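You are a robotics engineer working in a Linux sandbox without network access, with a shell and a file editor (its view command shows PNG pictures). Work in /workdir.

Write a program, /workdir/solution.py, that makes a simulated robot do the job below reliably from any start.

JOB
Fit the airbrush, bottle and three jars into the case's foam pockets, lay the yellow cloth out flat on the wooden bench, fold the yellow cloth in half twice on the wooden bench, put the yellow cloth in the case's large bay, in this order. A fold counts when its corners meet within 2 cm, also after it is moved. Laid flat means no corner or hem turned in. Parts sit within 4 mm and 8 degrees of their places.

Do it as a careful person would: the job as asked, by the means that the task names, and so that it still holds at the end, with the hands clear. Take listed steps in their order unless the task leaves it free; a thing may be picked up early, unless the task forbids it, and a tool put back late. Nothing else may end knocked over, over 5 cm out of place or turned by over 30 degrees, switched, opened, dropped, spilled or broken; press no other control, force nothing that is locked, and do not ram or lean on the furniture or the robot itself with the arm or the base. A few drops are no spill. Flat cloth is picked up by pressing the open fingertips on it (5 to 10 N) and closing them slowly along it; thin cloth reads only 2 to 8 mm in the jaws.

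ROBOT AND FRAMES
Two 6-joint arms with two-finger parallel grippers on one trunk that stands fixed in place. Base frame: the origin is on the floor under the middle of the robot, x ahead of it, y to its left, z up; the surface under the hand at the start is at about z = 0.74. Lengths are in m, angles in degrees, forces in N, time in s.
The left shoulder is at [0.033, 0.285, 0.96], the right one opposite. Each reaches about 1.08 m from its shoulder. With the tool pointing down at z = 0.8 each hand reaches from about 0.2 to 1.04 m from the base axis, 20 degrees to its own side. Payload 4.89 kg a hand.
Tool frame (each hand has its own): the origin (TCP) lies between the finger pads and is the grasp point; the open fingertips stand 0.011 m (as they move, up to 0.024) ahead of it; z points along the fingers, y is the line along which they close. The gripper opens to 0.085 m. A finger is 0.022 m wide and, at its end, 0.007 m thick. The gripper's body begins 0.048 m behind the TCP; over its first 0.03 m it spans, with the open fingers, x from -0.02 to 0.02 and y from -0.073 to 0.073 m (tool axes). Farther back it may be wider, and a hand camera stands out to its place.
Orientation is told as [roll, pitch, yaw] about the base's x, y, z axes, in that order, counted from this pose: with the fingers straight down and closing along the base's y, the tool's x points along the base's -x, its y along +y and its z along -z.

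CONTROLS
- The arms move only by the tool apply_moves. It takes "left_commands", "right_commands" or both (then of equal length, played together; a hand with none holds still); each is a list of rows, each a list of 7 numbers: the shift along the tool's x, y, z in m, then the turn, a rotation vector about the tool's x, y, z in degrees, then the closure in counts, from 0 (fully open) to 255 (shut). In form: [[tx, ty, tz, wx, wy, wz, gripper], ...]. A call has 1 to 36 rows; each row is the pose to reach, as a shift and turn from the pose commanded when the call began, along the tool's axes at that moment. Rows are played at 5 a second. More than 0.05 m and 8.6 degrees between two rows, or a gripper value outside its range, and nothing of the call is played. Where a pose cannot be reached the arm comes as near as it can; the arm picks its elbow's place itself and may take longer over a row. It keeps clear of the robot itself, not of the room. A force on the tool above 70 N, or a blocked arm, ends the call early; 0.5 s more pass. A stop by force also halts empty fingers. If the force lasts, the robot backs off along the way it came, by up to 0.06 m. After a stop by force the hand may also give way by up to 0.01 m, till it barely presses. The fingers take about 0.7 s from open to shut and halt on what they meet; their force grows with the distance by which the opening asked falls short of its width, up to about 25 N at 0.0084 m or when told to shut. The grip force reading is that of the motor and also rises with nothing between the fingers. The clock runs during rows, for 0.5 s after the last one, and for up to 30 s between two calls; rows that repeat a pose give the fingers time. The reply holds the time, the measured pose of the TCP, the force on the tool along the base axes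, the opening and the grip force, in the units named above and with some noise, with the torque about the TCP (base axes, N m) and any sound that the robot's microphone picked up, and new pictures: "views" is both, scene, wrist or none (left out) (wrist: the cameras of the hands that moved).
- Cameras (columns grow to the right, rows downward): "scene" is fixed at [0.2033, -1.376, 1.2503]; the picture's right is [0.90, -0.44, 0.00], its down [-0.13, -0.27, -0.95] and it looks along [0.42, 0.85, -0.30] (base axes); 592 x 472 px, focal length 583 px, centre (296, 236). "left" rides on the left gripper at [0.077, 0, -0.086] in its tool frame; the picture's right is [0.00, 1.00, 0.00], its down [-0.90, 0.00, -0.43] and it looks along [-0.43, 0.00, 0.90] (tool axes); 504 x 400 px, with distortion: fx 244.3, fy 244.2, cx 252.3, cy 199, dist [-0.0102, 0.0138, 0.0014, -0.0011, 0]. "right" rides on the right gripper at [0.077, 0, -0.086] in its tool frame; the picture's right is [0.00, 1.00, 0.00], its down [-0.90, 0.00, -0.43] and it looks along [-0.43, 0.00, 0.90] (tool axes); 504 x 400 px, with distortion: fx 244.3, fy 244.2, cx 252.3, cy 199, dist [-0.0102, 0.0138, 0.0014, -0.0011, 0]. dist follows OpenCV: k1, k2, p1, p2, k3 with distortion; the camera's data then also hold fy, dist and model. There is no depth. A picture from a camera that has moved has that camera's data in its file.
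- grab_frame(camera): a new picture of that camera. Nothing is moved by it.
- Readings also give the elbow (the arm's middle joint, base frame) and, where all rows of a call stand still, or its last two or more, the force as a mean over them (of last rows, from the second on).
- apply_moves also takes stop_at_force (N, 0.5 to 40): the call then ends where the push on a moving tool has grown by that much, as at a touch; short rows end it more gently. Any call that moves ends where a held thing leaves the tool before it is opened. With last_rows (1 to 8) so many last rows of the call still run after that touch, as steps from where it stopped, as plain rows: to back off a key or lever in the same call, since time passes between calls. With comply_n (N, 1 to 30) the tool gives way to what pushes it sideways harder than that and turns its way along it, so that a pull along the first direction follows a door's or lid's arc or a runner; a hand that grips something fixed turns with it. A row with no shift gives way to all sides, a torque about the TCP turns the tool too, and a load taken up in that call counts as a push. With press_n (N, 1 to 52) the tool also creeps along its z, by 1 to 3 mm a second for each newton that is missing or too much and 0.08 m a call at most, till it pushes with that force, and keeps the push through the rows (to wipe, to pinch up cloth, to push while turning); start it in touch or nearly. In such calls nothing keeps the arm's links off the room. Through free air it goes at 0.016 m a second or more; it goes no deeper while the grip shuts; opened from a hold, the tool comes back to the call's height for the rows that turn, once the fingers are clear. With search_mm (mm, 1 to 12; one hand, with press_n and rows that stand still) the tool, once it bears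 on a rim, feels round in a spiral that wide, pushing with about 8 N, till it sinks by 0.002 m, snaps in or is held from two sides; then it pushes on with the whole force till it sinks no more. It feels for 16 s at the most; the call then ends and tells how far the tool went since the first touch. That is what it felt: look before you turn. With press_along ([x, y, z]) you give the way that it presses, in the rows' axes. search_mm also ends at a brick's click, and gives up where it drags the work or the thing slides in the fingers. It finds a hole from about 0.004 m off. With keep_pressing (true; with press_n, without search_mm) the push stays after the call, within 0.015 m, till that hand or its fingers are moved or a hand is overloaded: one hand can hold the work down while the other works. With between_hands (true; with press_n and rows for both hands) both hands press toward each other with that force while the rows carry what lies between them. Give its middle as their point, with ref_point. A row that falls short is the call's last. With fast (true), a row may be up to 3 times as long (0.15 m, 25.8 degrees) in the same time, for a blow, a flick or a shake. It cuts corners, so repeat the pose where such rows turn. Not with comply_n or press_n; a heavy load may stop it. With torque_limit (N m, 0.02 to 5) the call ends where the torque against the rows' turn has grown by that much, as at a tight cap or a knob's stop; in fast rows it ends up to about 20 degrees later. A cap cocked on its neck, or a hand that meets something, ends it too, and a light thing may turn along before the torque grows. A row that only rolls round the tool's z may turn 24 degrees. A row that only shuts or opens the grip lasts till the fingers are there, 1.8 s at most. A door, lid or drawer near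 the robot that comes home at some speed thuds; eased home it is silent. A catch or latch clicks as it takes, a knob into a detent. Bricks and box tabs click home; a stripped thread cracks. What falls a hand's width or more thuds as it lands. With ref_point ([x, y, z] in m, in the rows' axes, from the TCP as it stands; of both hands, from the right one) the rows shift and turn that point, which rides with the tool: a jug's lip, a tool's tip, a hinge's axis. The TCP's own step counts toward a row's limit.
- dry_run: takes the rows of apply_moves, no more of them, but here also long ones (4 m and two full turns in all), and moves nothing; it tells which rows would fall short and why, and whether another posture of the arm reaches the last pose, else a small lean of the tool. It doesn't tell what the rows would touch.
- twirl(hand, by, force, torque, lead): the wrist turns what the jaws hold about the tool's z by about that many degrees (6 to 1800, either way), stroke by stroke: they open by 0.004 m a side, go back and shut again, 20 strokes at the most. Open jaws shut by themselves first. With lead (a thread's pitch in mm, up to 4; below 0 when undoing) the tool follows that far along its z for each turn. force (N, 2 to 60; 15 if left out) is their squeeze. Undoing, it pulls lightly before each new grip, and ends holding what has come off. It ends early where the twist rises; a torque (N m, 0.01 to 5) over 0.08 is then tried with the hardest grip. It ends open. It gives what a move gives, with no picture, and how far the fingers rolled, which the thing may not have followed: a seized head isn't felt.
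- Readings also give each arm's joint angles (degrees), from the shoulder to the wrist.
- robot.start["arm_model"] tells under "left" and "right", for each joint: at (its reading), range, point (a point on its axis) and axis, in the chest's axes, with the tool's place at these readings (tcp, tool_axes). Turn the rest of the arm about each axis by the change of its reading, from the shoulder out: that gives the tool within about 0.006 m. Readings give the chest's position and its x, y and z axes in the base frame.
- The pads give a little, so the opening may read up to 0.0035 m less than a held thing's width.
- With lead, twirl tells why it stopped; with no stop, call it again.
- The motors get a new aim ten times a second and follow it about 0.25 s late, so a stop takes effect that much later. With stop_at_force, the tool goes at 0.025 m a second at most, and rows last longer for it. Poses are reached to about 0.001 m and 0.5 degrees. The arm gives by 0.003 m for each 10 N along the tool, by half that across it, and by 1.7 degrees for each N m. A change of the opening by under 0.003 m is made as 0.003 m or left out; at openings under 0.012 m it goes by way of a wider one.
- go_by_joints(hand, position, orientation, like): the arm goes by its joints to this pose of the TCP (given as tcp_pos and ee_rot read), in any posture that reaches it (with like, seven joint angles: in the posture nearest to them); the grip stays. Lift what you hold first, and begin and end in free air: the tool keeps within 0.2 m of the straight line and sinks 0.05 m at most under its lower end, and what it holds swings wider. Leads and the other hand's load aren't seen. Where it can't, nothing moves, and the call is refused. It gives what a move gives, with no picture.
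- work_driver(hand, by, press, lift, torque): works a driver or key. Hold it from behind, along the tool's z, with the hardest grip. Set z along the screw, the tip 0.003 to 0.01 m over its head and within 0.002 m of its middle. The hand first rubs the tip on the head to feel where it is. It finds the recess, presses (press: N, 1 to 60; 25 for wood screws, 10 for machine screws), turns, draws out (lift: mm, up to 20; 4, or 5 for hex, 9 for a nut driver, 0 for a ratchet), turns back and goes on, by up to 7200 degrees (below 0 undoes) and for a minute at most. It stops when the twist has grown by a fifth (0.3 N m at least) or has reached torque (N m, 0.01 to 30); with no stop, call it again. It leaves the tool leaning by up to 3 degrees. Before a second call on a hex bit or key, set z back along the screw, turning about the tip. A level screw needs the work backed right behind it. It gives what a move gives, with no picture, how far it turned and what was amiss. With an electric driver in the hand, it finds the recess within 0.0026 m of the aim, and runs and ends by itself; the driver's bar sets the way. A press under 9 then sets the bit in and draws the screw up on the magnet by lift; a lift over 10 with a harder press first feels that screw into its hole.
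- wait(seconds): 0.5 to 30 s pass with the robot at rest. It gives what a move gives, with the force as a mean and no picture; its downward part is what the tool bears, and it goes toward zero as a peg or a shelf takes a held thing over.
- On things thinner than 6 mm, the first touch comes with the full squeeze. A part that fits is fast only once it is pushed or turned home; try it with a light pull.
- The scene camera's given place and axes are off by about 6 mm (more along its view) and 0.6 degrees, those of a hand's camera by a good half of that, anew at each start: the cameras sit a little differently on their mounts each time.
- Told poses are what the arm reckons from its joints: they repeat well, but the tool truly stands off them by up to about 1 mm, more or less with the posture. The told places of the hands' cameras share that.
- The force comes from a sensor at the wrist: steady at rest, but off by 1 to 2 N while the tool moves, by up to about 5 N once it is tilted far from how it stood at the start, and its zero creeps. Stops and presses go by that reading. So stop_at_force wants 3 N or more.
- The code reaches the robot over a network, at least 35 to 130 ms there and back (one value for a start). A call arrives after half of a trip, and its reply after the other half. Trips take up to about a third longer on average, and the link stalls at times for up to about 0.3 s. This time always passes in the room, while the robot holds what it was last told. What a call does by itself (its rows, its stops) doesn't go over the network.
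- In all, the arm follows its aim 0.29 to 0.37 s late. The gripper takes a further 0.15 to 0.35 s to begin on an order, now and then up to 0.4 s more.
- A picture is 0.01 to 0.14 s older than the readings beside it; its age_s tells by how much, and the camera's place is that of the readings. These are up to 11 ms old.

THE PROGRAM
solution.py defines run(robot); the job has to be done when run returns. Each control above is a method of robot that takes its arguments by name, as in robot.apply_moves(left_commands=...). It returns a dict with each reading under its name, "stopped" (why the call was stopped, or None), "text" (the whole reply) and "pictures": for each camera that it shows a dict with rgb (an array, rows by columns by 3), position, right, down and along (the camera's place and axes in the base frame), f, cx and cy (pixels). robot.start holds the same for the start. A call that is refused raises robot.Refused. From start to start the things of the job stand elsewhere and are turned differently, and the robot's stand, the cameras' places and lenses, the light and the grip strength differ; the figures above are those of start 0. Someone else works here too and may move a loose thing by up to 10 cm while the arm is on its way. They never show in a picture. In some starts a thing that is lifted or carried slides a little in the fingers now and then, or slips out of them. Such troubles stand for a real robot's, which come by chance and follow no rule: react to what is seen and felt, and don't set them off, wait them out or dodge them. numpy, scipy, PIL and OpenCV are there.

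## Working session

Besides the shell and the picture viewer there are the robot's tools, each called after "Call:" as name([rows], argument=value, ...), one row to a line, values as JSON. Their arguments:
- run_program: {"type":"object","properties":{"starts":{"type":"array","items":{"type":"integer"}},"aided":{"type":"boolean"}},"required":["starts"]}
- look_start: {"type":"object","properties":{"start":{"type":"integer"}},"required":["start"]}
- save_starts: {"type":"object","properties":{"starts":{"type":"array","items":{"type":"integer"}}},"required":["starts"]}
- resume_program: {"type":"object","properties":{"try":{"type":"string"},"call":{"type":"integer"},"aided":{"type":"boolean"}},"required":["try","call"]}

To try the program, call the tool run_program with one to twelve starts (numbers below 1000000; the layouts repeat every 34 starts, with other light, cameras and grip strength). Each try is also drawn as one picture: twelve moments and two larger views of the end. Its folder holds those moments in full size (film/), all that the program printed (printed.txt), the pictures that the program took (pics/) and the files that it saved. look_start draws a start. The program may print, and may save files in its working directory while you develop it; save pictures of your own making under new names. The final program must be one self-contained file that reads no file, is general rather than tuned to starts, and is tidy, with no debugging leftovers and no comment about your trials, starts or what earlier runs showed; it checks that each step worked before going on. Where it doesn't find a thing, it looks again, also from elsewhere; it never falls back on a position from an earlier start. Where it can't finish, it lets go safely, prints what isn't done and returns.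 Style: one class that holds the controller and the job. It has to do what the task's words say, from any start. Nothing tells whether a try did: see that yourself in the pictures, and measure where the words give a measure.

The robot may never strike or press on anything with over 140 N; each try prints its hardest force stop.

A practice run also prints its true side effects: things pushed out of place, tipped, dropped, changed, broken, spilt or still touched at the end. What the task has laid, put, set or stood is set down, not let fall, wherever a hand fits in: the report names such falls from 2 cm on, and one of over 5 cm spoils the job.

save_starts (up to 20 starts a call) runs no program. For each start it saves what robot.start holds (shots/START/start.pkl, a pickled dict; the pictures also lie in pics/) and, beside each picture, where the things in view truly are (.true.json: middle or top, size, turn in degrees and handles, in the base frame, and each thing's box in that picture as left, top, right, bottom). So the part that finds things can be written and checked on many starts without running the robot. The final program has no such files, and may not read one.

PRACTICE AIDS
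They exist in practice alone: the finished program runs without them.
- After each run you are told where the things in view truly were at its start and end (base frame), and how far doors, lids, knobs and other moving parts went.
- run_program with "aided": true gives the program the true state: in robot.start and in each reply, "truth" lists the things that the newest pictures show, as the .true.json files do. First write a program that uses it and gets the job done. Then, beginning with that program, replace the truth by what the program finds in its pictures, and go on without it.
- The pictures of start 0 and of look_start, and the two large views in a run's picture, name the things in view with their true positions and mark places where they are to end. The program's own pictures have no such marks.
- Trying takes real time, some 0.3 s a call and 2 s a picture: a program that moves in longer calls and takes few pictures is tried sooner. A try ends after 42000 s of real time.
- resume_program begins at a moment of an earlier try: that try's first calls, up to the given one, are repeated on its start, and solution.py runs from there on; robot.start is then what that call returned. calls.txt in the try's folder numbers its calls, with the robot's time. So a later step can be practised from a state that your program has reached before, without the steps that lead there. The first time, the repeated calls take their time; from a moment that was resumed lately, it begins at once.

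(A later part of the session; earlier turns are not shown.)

View /workdir/v/sheet0.png

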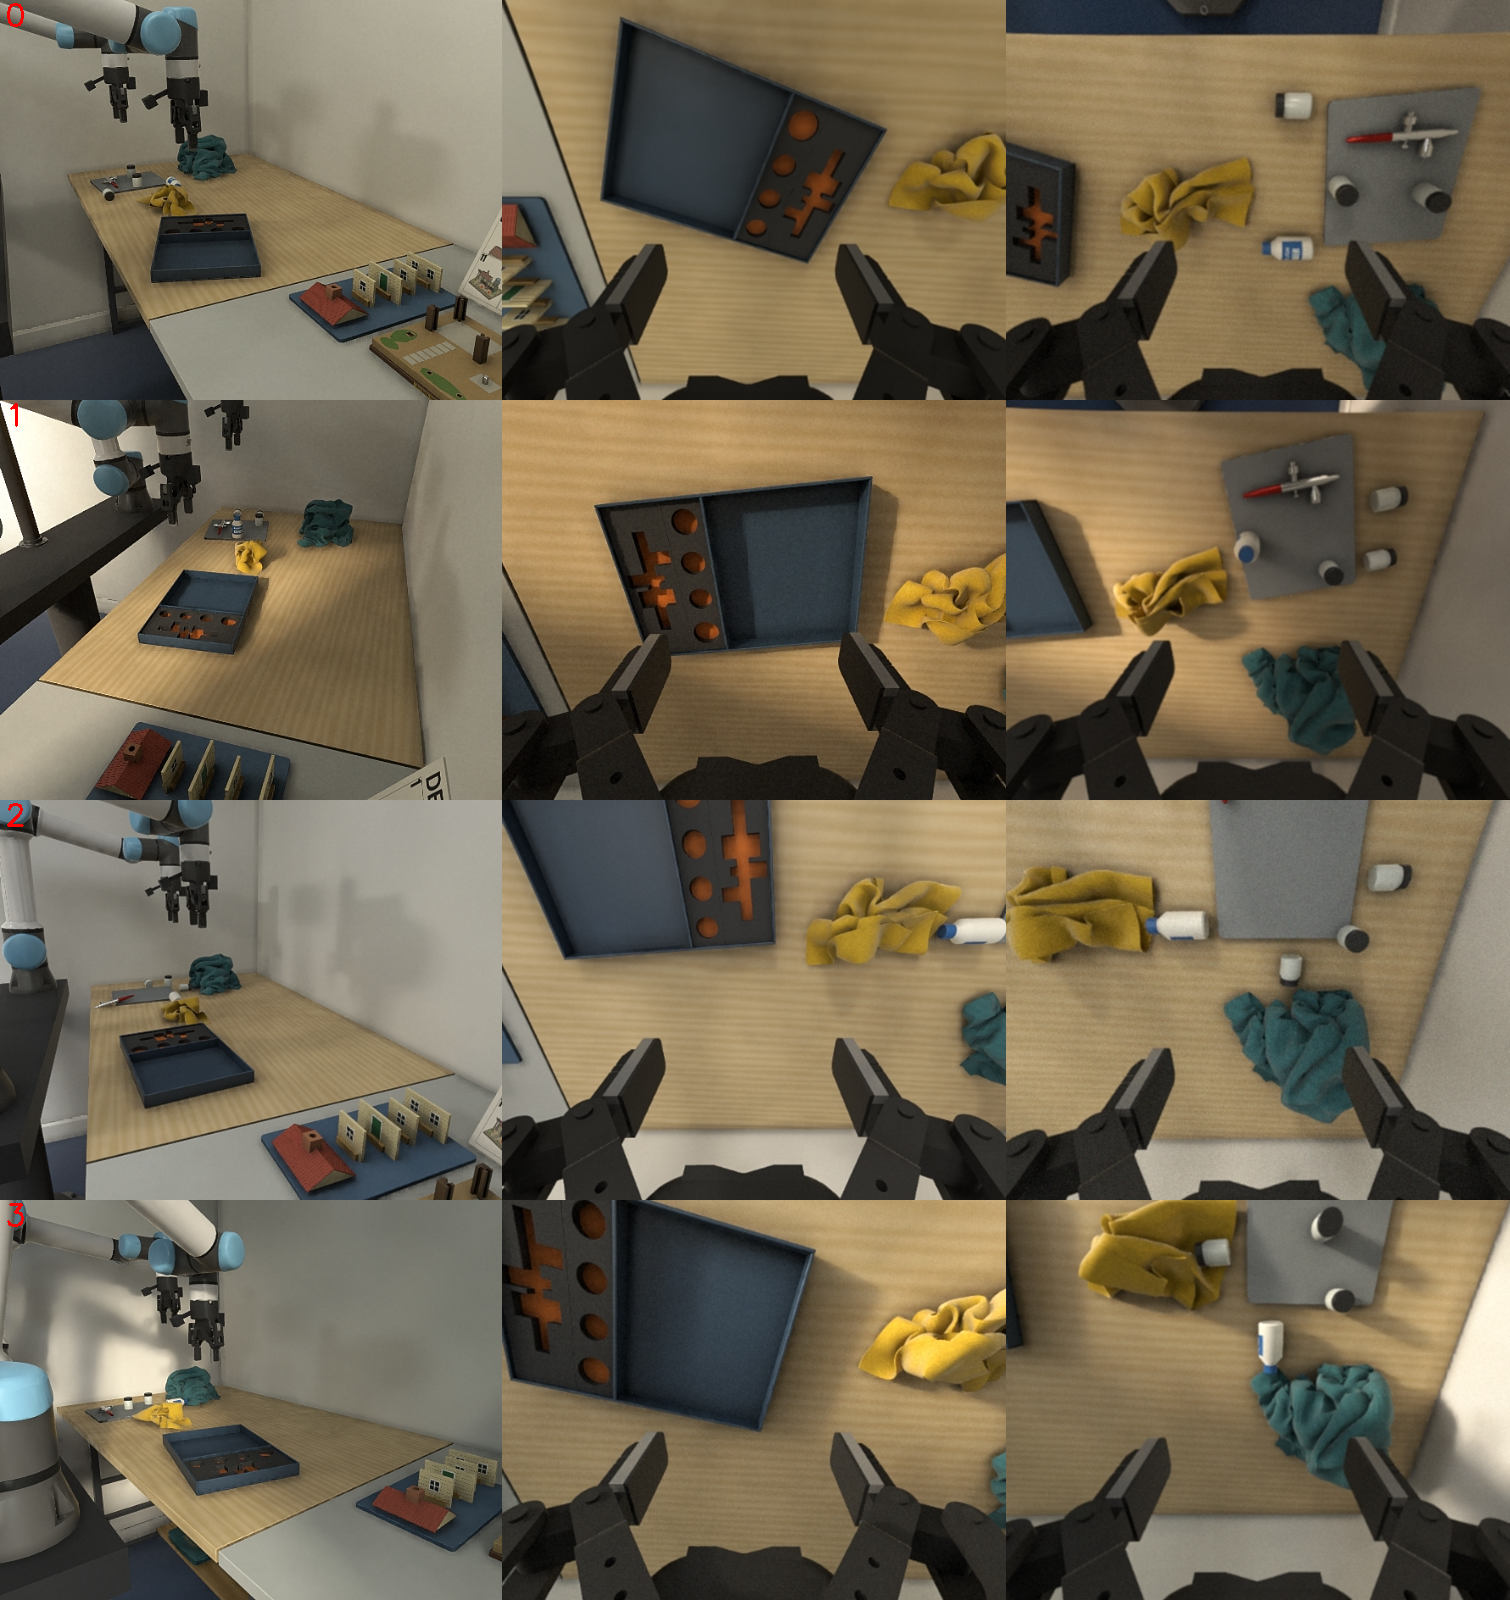

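View /workdir/v/sheet1.png

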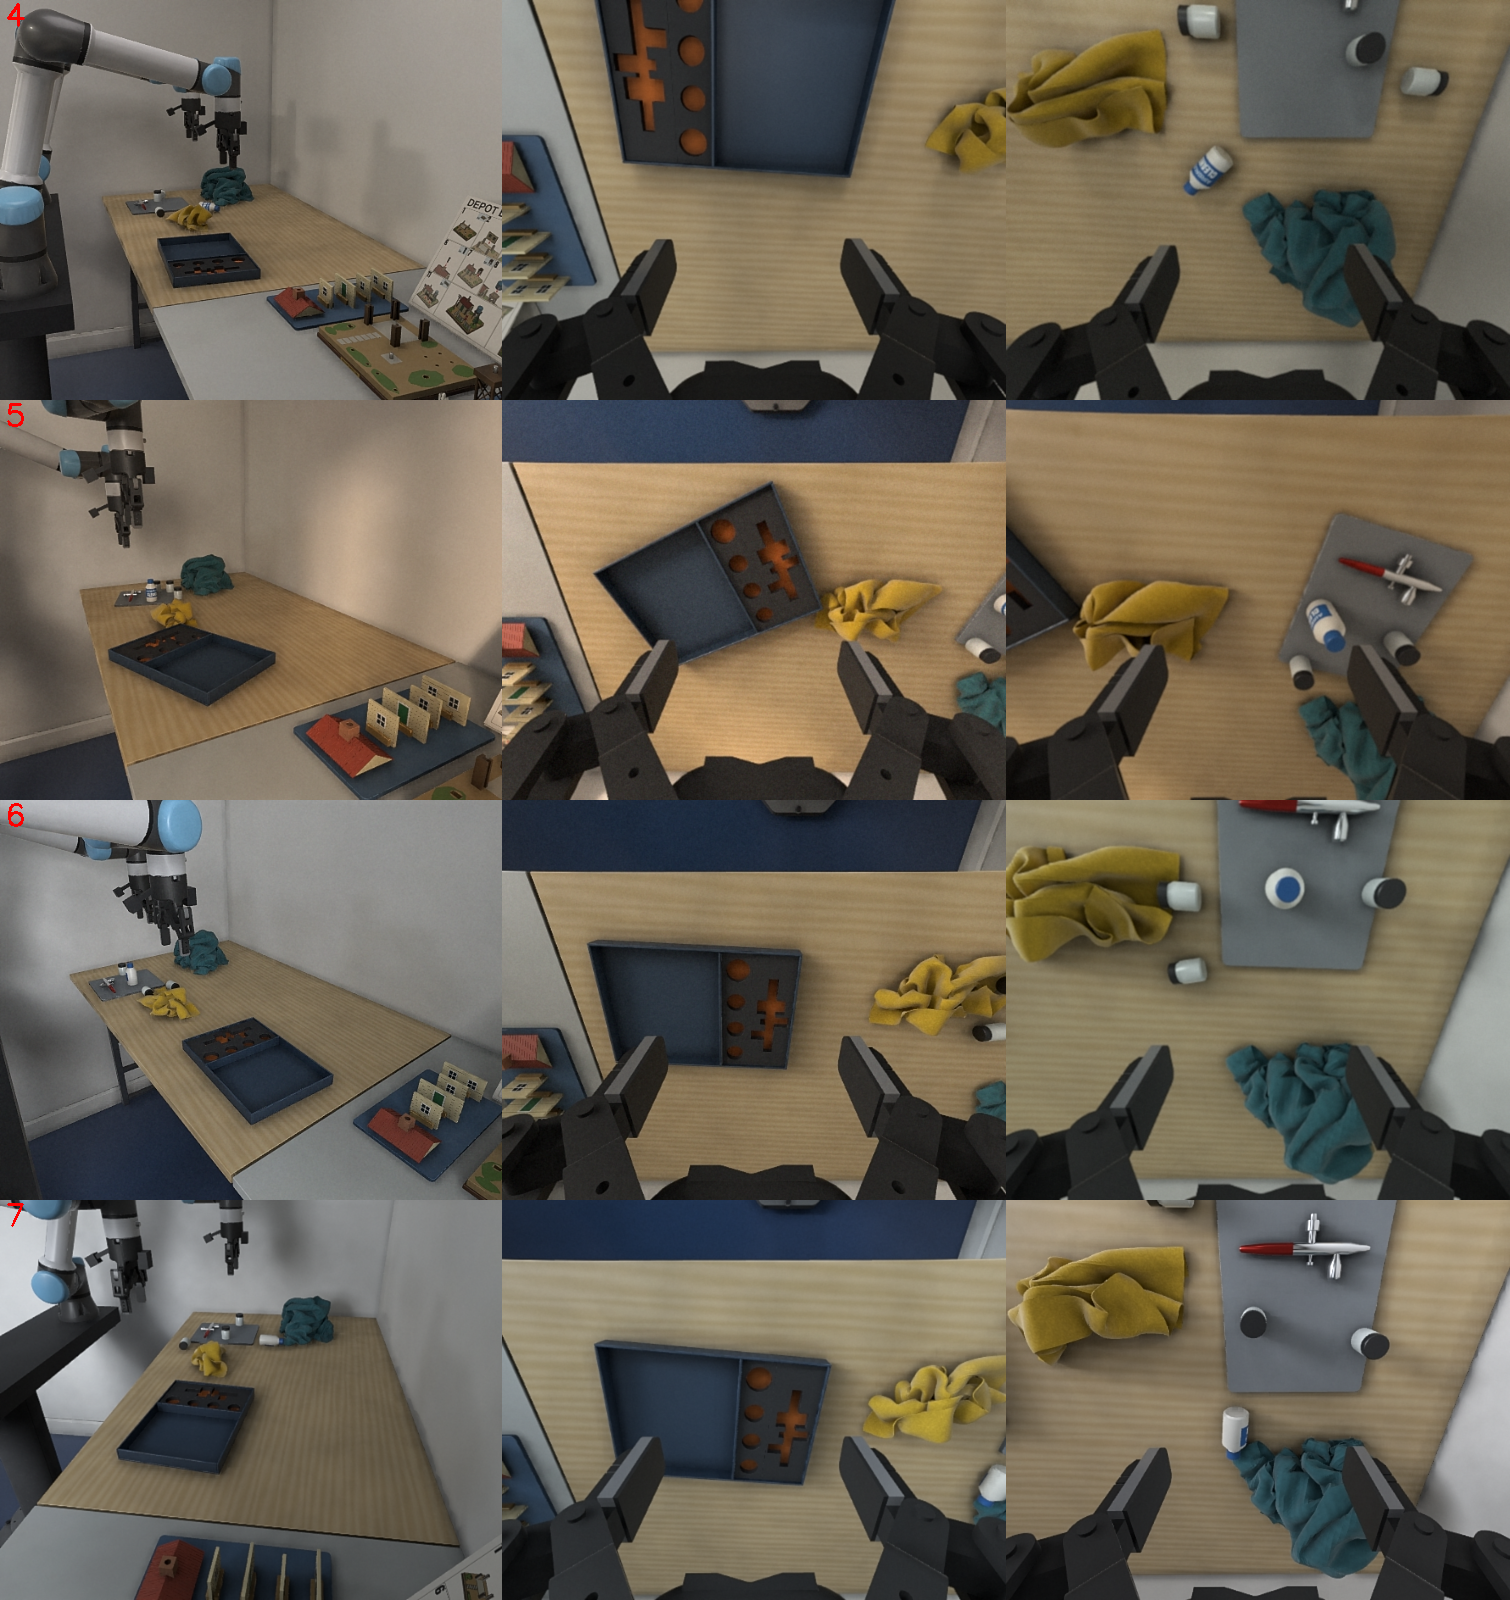

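View /workdir/v/sheet3.png

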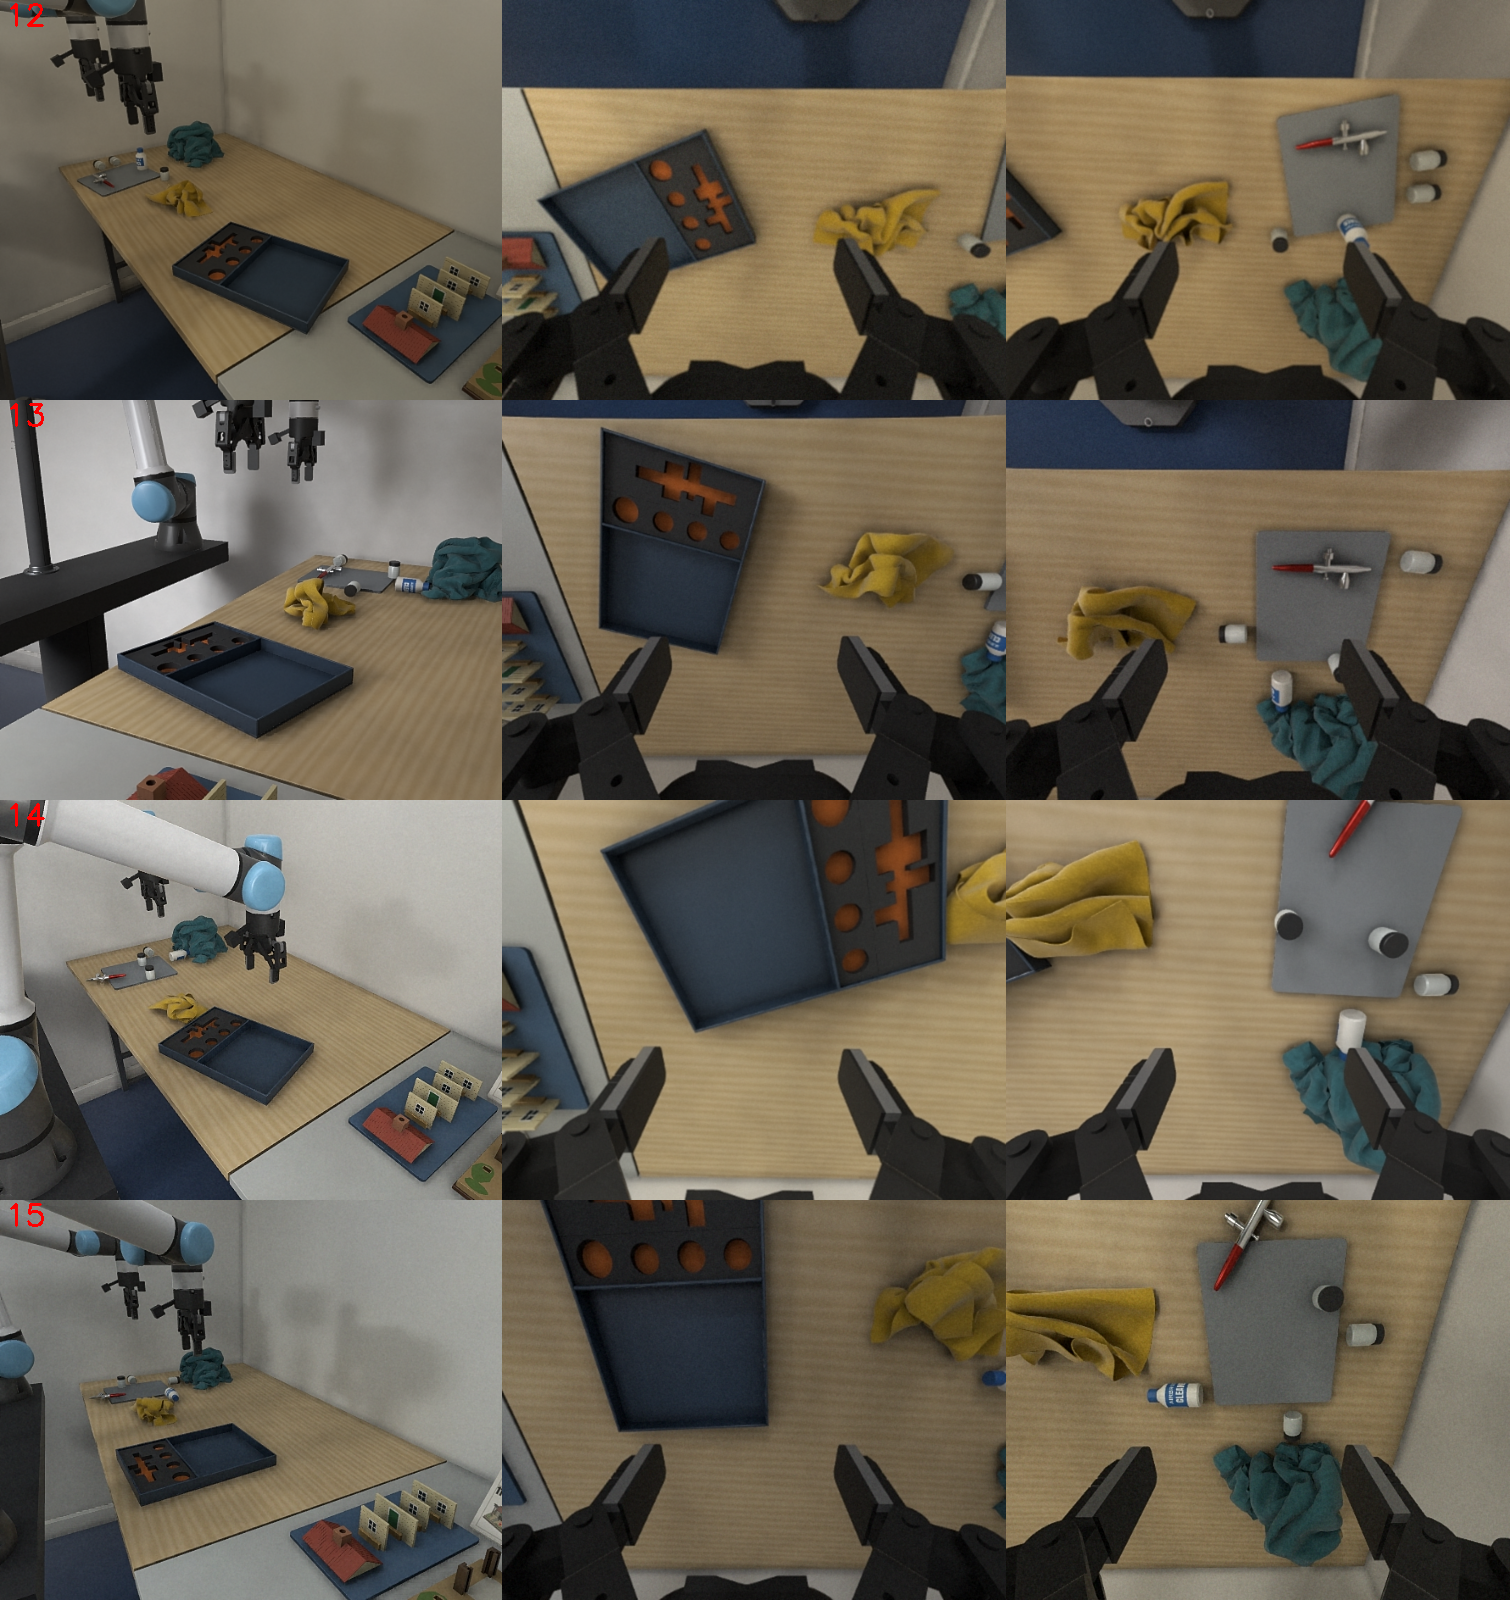

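View /workdir/v/sheet5.png

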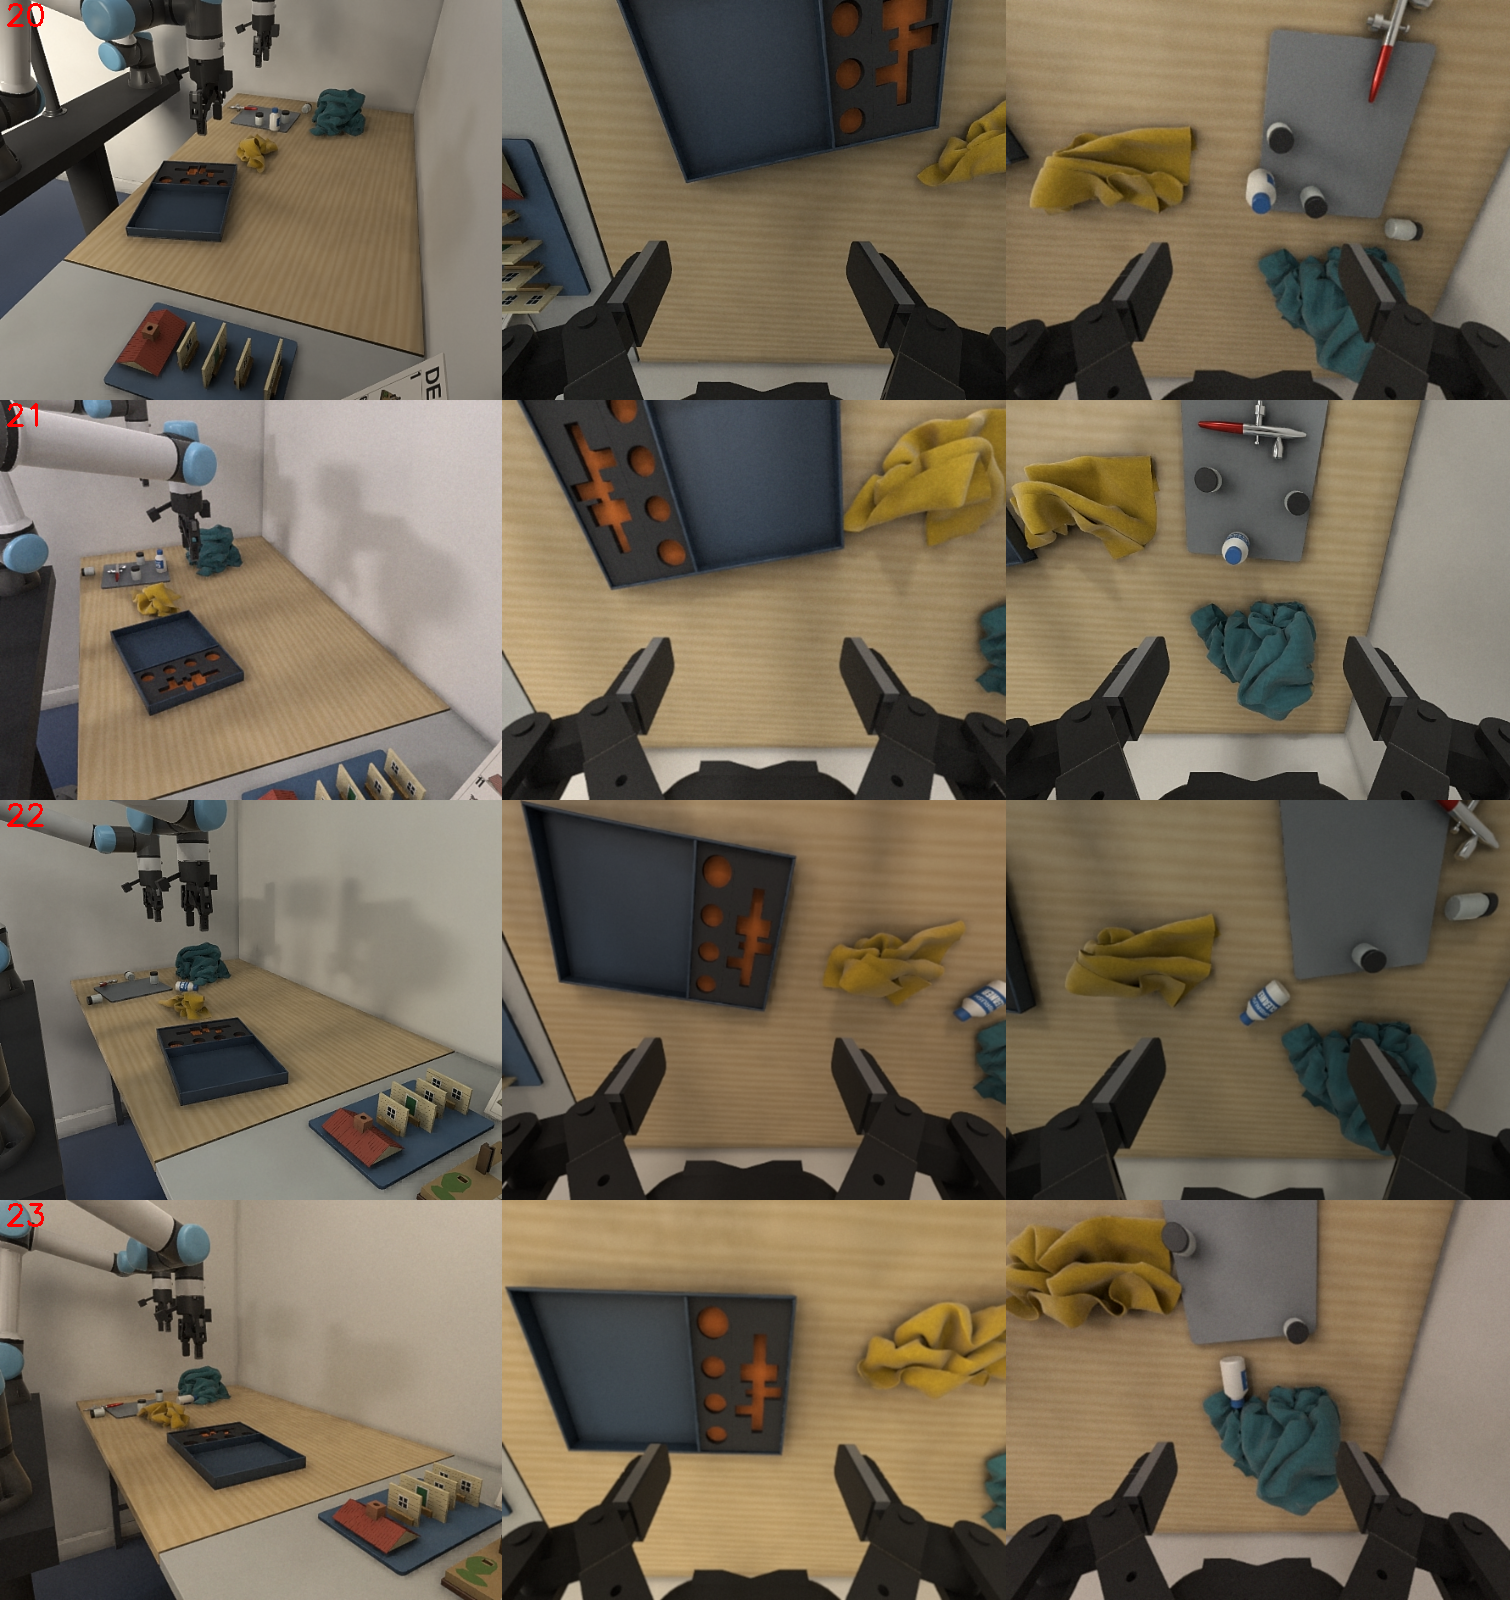

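```bash
cd /workdir; python3 - <<'E'
import json,pickle
for s in range(24):
    d=pickle.load(open(f'shots/{s}/start.pkl','rb'))
    p=d['pictures']
    print(s,d['left_tcp_pos'],d['right_tcp_pos'],d['chest position'],p['scene']['position'],p['scene']['f'],p['left']['f'],p['left']['rgb'].shape,p['left']['dist'][:2], p['right']['f'], d['arm_model']['left']['point'][0])
print(open('shots/0/pics/000_right.true.json').read())
E
```

```text
0 [0.5279, 0.1885, 1.0143] [0.5832, -0.2704, 1.0109] [0.0001, 0.0002, 0.9602] [ 0.2033 -1.376   1.2503] 582.6 244.3 (400, 504, 3) [-0.0102  0.0138] 244.3 [0.06, 0.42, 0.0]
1 [0.5172, 0.3698, 1.082] [0.5444, -0.1325, 1.007] [-0.0001, -0.0002, 0.9599] [ 0.975  -1.0028  1.3556] 467.4 244.3 (400, 504, 3) [-0.0102  0.0138] 244.3 [0.06, 0.42, 0.0]
2 [0.5691, 0.3452, 1.043] [0.5482, -0.1171, 1.068] [0.0001, 0.0, 0.9599] [ 0.3024 -1.1039  1.1493] 437.1 244.3 (400, 504, 3) [-0.0102  0.0138] 244.3 [0.06, 0.42, 0.0]
3 [0.6441, 0.2969, 1.0822] [0.5477, -0.1201, 0.9827] [0.0001, -0.0, 0.9599] [ 0.034  -0.9834  1.0927] 431.9 244.3 (400, 504, 3) [-0.0102  0.0138] 244.3 [0.06, 0.42, 0.0]
4 [0.6722, 0.3625, 1.0304] [0.6275, -0.2314, 1.0305] [-0.0001, -0.0, 0.9599] [ 0.1374 -1.7463  1.3166] 648.4 244.3 (400, 504, 3) [-0.0102  0.0138] 244.3 [0.06, 0.42, 0.0]
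5 [0.5858, 0.308, 0.9844] [0.5552, -0.0771, 1.0813] [-0.0001, -0.0002, 0.9598] [ 0.3954 -0.9808  1.1524] 434.3 244.3 (400, 504, 3) [-0.0102  0.0138] 244.3 [0.06, 0.42, 0.0]
6 [0.6876, 0.3907, 0.9994] [0.5351, -0.1678, 1.0702] [-0.0001, 0.0001, 0.9599] [ 0.2012 -0.8898  1.3249] 430.4 244.3 (400, 504, 3) [-0.0102  0.0138] 244.3 [0.06, 0.42, 0.0]
7 [0.6933, 0.3801, 1.0022] [0.546, -0.1281, 1.0327] [-0.0001, -0.0, 0.9601] [ 0.9564 -1.0326  1.3295] 480.0 244.3 (400, 504, 3) [-0.0102  0.0138] 244.3 [0.06, 0.42, 0.0]
8 [0.4901, 0.272, 1.0919] [0.5478, -0.1173, 1.0096] [0.0001, -0.0003, 0.9601] [ 0.1895 -1.4299  1.2626] 616.9 244.3 (400, 504, 3) [-0.0102  0.0138] 244.3 [0.06, 0.42, 0.0]
9 [0.5239, 0.3826, 0.9878] [0.5355, -0.1651, 1.0876] [-0.0001, -0.0001, 0.96] [ 0.5412 -1.3853  1.4263] 628.6 244.3 (400, 504, 3) [-0.0102  0.0138] 244.3 [0.06, 0.42, 0.0]
10 [0.5744, 0.2988, 1.0674] [0.5454, -0.128, 1.0025] [-0.0, -0.0001, 0.96] [ 0.8825 -1.0383  1.3253] 444.8 244.3 (400, 504, 3) [-0.0102  0.0138] 244.3 [0.06, 0.42, 0.0]
11 [0.5817, 0.1958, 1.0334] [0.4964, -0.2601, 1.0542] [-0.0001, -0.0001, 0.9599] [ 0.6566 -1.1577  1.2249] 438.4 244.3 (400, 504, 3) [-0.0102  0.0138] 244.3 [0.06, 0.42, 0.0]
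12 [0.5327, 0.1748, 1.0785] [0.5111, -0.2305, 1.085] [-0.0001, -0.0, 0.9601] [ 0.2333 -0.9944  1.2957] 438.9 244.3 (400, 504, 3) [-0.0102  0.0138] 244.3 [0.06, 0.42, 0.0]
13 [0.4854, 0.3848, 1.0276] [0.5549, -0.0796, 1.0902] [-0.0001, 0.0, 0.9601] [ 1.0431 -1.005   1.16  ] 648.4 244.3 (400, 504, 3) [-0.0102  0.0138] 244.3 [0.06, 0.42, 0.0]
14 [0.593, 0.1932, 1.005] [0.6167, -0.3546, 0.9838] [0.0001, 0.0, 0.9599] [ 0.1074 -0.9831  1.3656] 439.8 244.3 (400, 504, 3) [-0.0102  0.0138] 244.3 [0.06, 0.42, 0.0]
15 [0.5029, 0.4179, 1.0489] [0.55, -0.1076, 1.0147] [-0.0001, 0.0, 0.9599] [ 0.2424 -1.0218  1.2164] 437.2 244.3 (400, 504, 3) [-0.0102  0.0138] 244.3 [0.06, 0.42, 0.0]
16 [0.5252, 0.2979, 1.0579] [0.5874, -0.2499, 1.0285] [-0.0003, -0.0, 0.96] [ 0.9019 -1.4327  1.3954] 648.4 244.3 (400, 504, 3) [-0.0102  0.0138] 244.3 [0.06, 0.42, 0.0]
17 [0.5675, 0.2662, 0.9933] [0.6437, -0.1687, 1.0012] [0.0001, 0.0, 0.96] [ 0.0372 -0.8633  1.2642] 445.9 244.3 (400, 504, 3) [-0.0102  0.0138] 244.3 [0.06, 0.42, 0.0]
18 [0.5023, 0.3554, 1.0898] [0.5806, -0.123, 0.9906] [0.0001, 0.0001, 0.96] [ 0.2533 -0.9624  1.0866] 432.9 244.3 (400, 504, 3) [-0.0102  0.0138] 244.3 [0.06, 0.42, 0.0]
19 [0.568, 0.2965, 1.0495] [0.5239, -0.1986, 1.0159] [0.0003, -0.0001, 0.9598] [ 0.7431 -1.1067  1.3747] 464.0 244.3 (400, 504, 3) [-0.0102  0.0138] 244.3 [0.06, 0.42, 0.0]
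20 [0.676, 0.2324, 1.0023] [0.7206, -0.3341, 1.0099] [-0.0001, -0.0, 0.9598] [ 1.068  -1.0865  1.3738] 450.1 244.3 (400, 504, 3) [-0.0102  0.0138] 244.3 [0.06, 0.42, 0.0]
21 [0.5162, 0.5179, 1.0806] [0.5606, 0.0058, 1.0142] [0.0001, -0.0001, 0.9602] [ 0.3697 -0.961   1.4088] 481.3 244.3 (400, 504, 3) [-0.0102  0.0138] 244.3 [0.06, 0.42, 0.0]
22 [0.5565, 0.2934, 1.0287] [0.5509, -0.1029, 1.0563] [0.0, 0.0002, 0.96] [ 0.1815 -1.0198  1.195 ] 455.0 244.3 (400, 504, 3) [-0.0102  0.0138] 244.3 [0.06, 0.42, 0.0]
23 [0.6193, 0.3317, 1.0489] [0.532, -0.1744, 0.9975] [0.0001, 0.0, 0.9601] [ 0.167  -1.0932  1.0943] 423.4 244.3 (400, 504, 3) [-0.0102  0.0138] 244.3 [0.06, 0.42, 0.0]
{"time_s": 0.0, "things": [{"name": "airbrush case", "centre": [0.612, -0.297, 0.755], "size": [0.24, 0.344, 0.03], "yaw": 159.0, "tilt": 0, "foot_top_z": [0.74, 0.77], "box": [98, 17, 385, 264]}, {"name": "airbrush", "centre": [0.517, 0.385, 0.755], "size": [0.15, 0.064, 0.016], "yaw": -85.0, "tilt": 2, "foot_top_z": [0.744, 0.767]}, {"name": "mixing jar", "centre": [0.477, 0.232, 0.756], "size": [0.032, 0.032, 0.046], "yaw": -1.0, "tilt": 90, "foot_top_z": [0.737, 0.775]}, {"name": "mixing jar", "centre": [0.593, 0.311, 0.771], "size": [0.032, 0.032, 0.046], "yaw": -160.0, "tilt": 0, "foot_top_z": [0.748, 0.794]}, {"name": "mixing jar", "centre": [0.604, 0.443, 0.771], "size": [0.032, 0.032, 0.046], "yaw": -65.0, "tilt": 0, "foot_top_z": [0.748, 0.794]}, {"name": "cleaner bottle", "centre": [0.706, 0.234, 0.759], "size": [0.039, 0.039, 0.084], "yaw": -180.0, "tilt": 90, "foot_top_z": [0.732, 0.786]}, {"name": "yellow cloth", "centre": [0.623, 0.065, 0.765], "corners": [[0.685, -0.051, 0.745], [0.666, 0.162, 0.755], [0.55, 0.167, 0.741], [0.623, -0.037, 0.743]], "top_z": 0.816, "own_corners": [[0.606,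 0.04, 0.741], [0.685, -0.051, 0.745], [0.603, 0.175, 0.757], [0.582, 0.178, 0.741]], "lies_open": 0.2, "box": [386, 130, 511, 222]}, {"name": "wooden bench", "top": [0.795, 0.045, 0.74], "size": [1.19, 0.79], "yaw": -90.0}, {"name": "case's large bay", "top": [0.589, -0.358, 0.744], "size": [0.232, 0.204], "yaw": 159.0}, {"name": "airbrush board", "centre": [0.583, 0.391, 0.744], "size": [0.2, 0.24, 0.008], "yaw": -85.0, "tilt": 0, "foot_top_z": [0.74, 0.748]}]}
```

```bash
cd /workdir; cat > solution.py <<'E'
import numpy as np, time, pickle, os, sys
from scipy.spatial.transform import Rotation as Rot
R0=np.diag([-1.,1,-1])
def rot(r=0,p=0,y=0): return Rot.from_euler('xyz',[r,p,y],degrees=True).as_matrix()@R0
class J:
    def __init__(s,robot):
        s.r=robot; s.st=dict(robot.start); s.g={'left':0,'right':0}; s.log=[]
    def pose(s,h): return np.array(s.st[h+'_tcp_pos']),rot(*s.st[h+'_ee_rot'])
    def go(s,h,p=None,R=None,g=None,step=0.045,hold=1,**kw):
        p0,Ra=s.pose(h); p=p0 if p is None else np.array(p); R=Ra if R is None else R
        if g is not None: s.g[h]=g
        d=Ra.T@(p-p0); w=Rot.from_matrix(Ra.T@R).as_rotvec(degrees=True)
        n=int(max(1,np.ceil(np.linalg.norm(d)/step),np.ceil(np.linalg.norm(w)/8.3)))
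        rows=[[*map(float,d*k/n),*map(float,w*k/n),s.g[h]] for k in list(range(1,n+1))+[n]*hold]
        t=time.time(); c=s.st['clock']
        o=s.r.apply_moves(**{h+'_commands':rows},**kw); s.st.update(o)
        print(h,'go',np.round(p,3),'->',o[h+'_tcp_pos'],o[h+'_ee_rot'],'w',o[h+'_gripper_width'],'F',o[h+'_ft_force'],o['stopped'],'dt %.1f real %.1f'%(o['clock']-c,time.time()-t))
        return o
    def snap(s,h):
        t=time.time(); o=s.r.grab_frame(camera=h); print('snap real %.1f'%(time.time()-t), list(o.keys()) if len(s.log)<1 else '')
        s.log.append((h,dict(s.st,pictures=None),o))
def run(robot):
    print(os.getcwd(),os.listdir('.'),sys.version)
    j=J(robot); T={}
    for o in robot.start['truth']: T.setdefault(o['name'],o)
    c=np.array(T['airbrush case']['centre']); y=np.radians(T['airbrush case']['yaw'])
    f=c+0.10*np.array([np.sin(y),-np.cos(y),0])
    print(j.go('right',g=0)['text'])
    for yaw,z,pitch in [(0,.86,0),(90,.86,0),(-90,.86,0),(160,.86,0),(0,.95,0)]:
        R=rot(0,pitch,yaw); j.go('right',[f[0],f[1],z],R); j.snap('right')
    for yaw in (0,-90):
        R=Rot.from_euler('z',yaw,degrees=True).as_matrix()@rot(0,25.5,0)
        j.go('right',np.array([f[0],f[1],.97])-R@[.077,0,-.086],R); j.snap('right')
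    for g in (50,100,150,200,230,255,0):
        j.go('right',g=g,hold=3)
        if g in (100,255): j.snap('right')
    j.go('right',[.5,-.4,1.0],rot())
    a=np.array(T['airbrush']['centre'])
    for yaw,z in [(0,.82),(90,.82),(-90,.82)]:
        j.go('left',[a[0],a[1],z+.03],rot(0,0,yaw)); j.snap('left')
    R=rot(0,25.5,0); j.go('left',np.array([a[0],a[1],.93])-R@[.077,0,-.086],R); j.snap('left')
    for p in ([.477,.232],[.706,.234],[.6,.38]):
        j.go('left',[*p,.86],rot()); j.snap('left')
    j.go('left',[.62,.07,.9],rot()); j.snap('left')
    j.go('left',[.62,.07,.80],rot())
    o=j.go('left',[.62,.07,.755],rot(),stop_at_force=8); print(o['text'])
    o=j.go('left',g=255,hold=4); print(o['text'])
    j.go('left',[.62,.07,1.15],rot()); j.snap('left'); j.snap('scene')
    print([t for t in j.log[-1][2]['truth'] if 'cloth' in t['name']])
    pickle.dump(j.log,open('log.pkl','wb'))
E
```

```text
(no output)
```

Call:
run_program(starts=[0], aided=true)

```text
start 0: the program ran to its end; ended at 63 s after 47 calls; force stops 0; side effects: none; picture: runs/003_start0/film.png
truly, at the start (base frame, m): airbrush case middle [0.612, -0.297, 0.755], turned 159.0 degrees; airbrush middle [0.517, 0.385, 0.755], turned -85.0 degrees; mixing jar middle [0.477, 0.232, 0.756], turned -1.0 degrees; mixing jar middle [0.593, 0.311, 0.771], turned -160.0 degrees; mixing jar middle [0.604, 0.443, 0.771], turned -65.0 degrees; cleaner bottle middle [0.706, 0.234, 0.759], turned -180.0 degrees; yellow cloth middle [0.623, 0.065, 0.765], its own corners [[0.606, 0.04, 0.741], [0.685, -0.051, 0.745], [0.603, 0.175, 0.757], [0.582, 0.178, 0.741]], 20% lying open; wooden bench top [0.795, 0.045, 0.74], turned -90.0 degrees; case's large bay top [0.589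, -0.358, 0.744], turned 159.0 degrees; airbrush board middle [0.583, 0.391, 0.744], turned -85.0 degrees
truly, at the end (base frame, m): airbrush case middle [0.612, -0.297, 0.755], turned 159.0 degrees; airbrush middle [0.517, 0.385, 0.755], turned -85.0 degrees; mixing jar middle [0.477, 0.232, 0.756], turned -1.0 degrees; mixing jar middle [0.593, 0.311, 0.771], turned -160.0 degrees; mixing jar middle [0.604, 0.443, 0.771], turned -65.0 degrees; cleaner bottle middle [0.706, 0.234, 0.759], turned -180.0 degrees; yellow cloth middle [0.623, 0.065, 0.765], its own corners [[0.606, 0.04, 0.741], [0.685, -0.051, 0.745], [0.603, 0.175, 0.757], [0.582, 0.178, 0.741]], 20% lying open; wooden bench top [0.795, 0.045, 0.74], turned -90.0 degrees; case's large bay top [0.589, -0.358, 0.744], turned 159.0 degrees; airbrush board middle [0.583, 0.391, 0.744], turned -85.0 degrees; teal club t-shirt middle [0.897, 0.432, 0.784], its own corners (two of the hem, then the upper outer ends) [[0.803, 0.424, 0.743], [0.908, 0.451, 0.742], [0.816, 0.304, 0.752], [0.828, 0.492, 0.741]], the middle of its top edge [1.007, 0.401, 0.744], 12% lying open; hut roof middle [0.718, -0.695, 0.772], turned -90.0 degrees
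[0.7, 0.1, -170.8] w 0.0853 F [0.6, -0.2, 0.6] None dt 1.0 real 1.7
left go [0.62  0.07  0.755] -> [0.5168, 0.3897, 0.8499] [0.7, 0.1, -170.8] w 0.0853 F [0.3, 0.1, 0.2] None dt 0.9 real 2.0
clock: 58.5
left_tcp_pos: [0.5168, 0.3897, 0.8499]
left_ee_rot: [0.7, 0.1, -170.8]
left_ft_force: [0.3, 0.1, 0.2]
left_torque: [0.0, 0.03, 0.02]
left_gripper_width: 0.0853
left_grasp_force: 0.0
left_joint angles: [-13.6, 9.5, 0.0, 127.7, 137.1, 89.3, 175.6]
left_elbow: [0.1299, 0.43, 1.3789]
left hand out of reach, approached as far as the arm can: row 1 (row 1: joint 6 at its end (1 is at the shoulder); short by 0.017 m and 8.0 degrees)
right_tcp_pos: [0.4993, -0.3994, 0.9995]
right_ee_rot: [-0.2, -0.2, -0.2]
right_ft_force: [0.1, 0.3, -0.1]
right_torque: [-0.02, -0.02, 0.0]
right_gripper_width: 0.0853
right_grasp_force: 0.0
right_joint angles: [-15.0, -6.4, 0.0, 117.5, 111.3, 90.1, -14.8]
right_elbow: [0.0159, -0.4009, 1.382]
left joints allow a turn about the tool's z of: [350.0, 0.0]
chest position: [0.0001, 0.0002, 0.9602]
chest axes: [[1.0, 0.0, 0.0], [0.0, 1.0, 0.0], [0.0, 0.0, 1.0]]
left go [0.517 0.39  0.85 ] -> [0.5167, 0.3896, 0.8498] [0.8, 0.0, -170.8] w 0.0 F [0.4, -0.5, 0.4] None dt 2.9 real 5.9
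clock: 61.4
left_tcp_pos: [0.5167, 0.3896, 0.8498]
left_ee_rot: [0.8, 0.0, -170.8]
left_ft_force: [0.4, -0.5, 0.4]
left_mean force: [0.29, -0.28, 0.54]
left_torque: [0.07, 0.05, 0.02]
left_gripper_width: 0.0
left_grasp_force: 20.5
left_joint angles: [-13.6, 9.5, 0.0, 127.6, 137.1, 89.2, 175.5]
left_elbow: [0.1299, 0.43, 1.3789]
right_tcp_pos: [0.4993, -0.3994, 0.9995]
right_ee_rot: [-0.2, -0.2, -0.2]
right_ft_force: [0.3, 0.2, 0.2]
right_mean force: [0.28, 0.17, 0.04]
right_torque: [-0.02, 0.04, 0.0]
right_gripper_width: 0.0853
right_grasp_force: 0.1
right_joint angles: [-15.0, -6.4, 0.0, 117.5, 111.3, 90.1, -14.8]
right_elbow: [0.0159, -0.4009, 1.382]
left joints allow a turn about the tool's z of: [350.0, 0.0]
chest position: [0.0001, 0.0002, 0.9602]
chest axes: [[1.0, 0.0, 0.0], [0.0, 1.0, 0.0], [0.0, 0.0, 1.0]]
left go [0.62 0.07 1.15] -> [0.5167, 0.3896, 0.8498] [0.8, 0.0, -170.8] w 0.0 F [0.1, -0.8, 0.8] None dt 0.9 real 2.3
snap real 0.8 
snap real 0.8 
[{'name': 'yellow cloth', 'centre': [0.623, 0.065, 0.765], 'corners': [[0.685, -0.051, 0.745], [0.666, 0.162, 0.755], [0.55, 0.167, 0.741], [0.623, -0.037, 0.743]], 'top_z': 0.816, 'own_corners': [[0.606, 0.04, 0.741], [0.685, -0.051, 0.745], [0.603, 0.175, 0.757], [0.582, 0.178, 0.741]], 'lies_open': 0.2}]
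```

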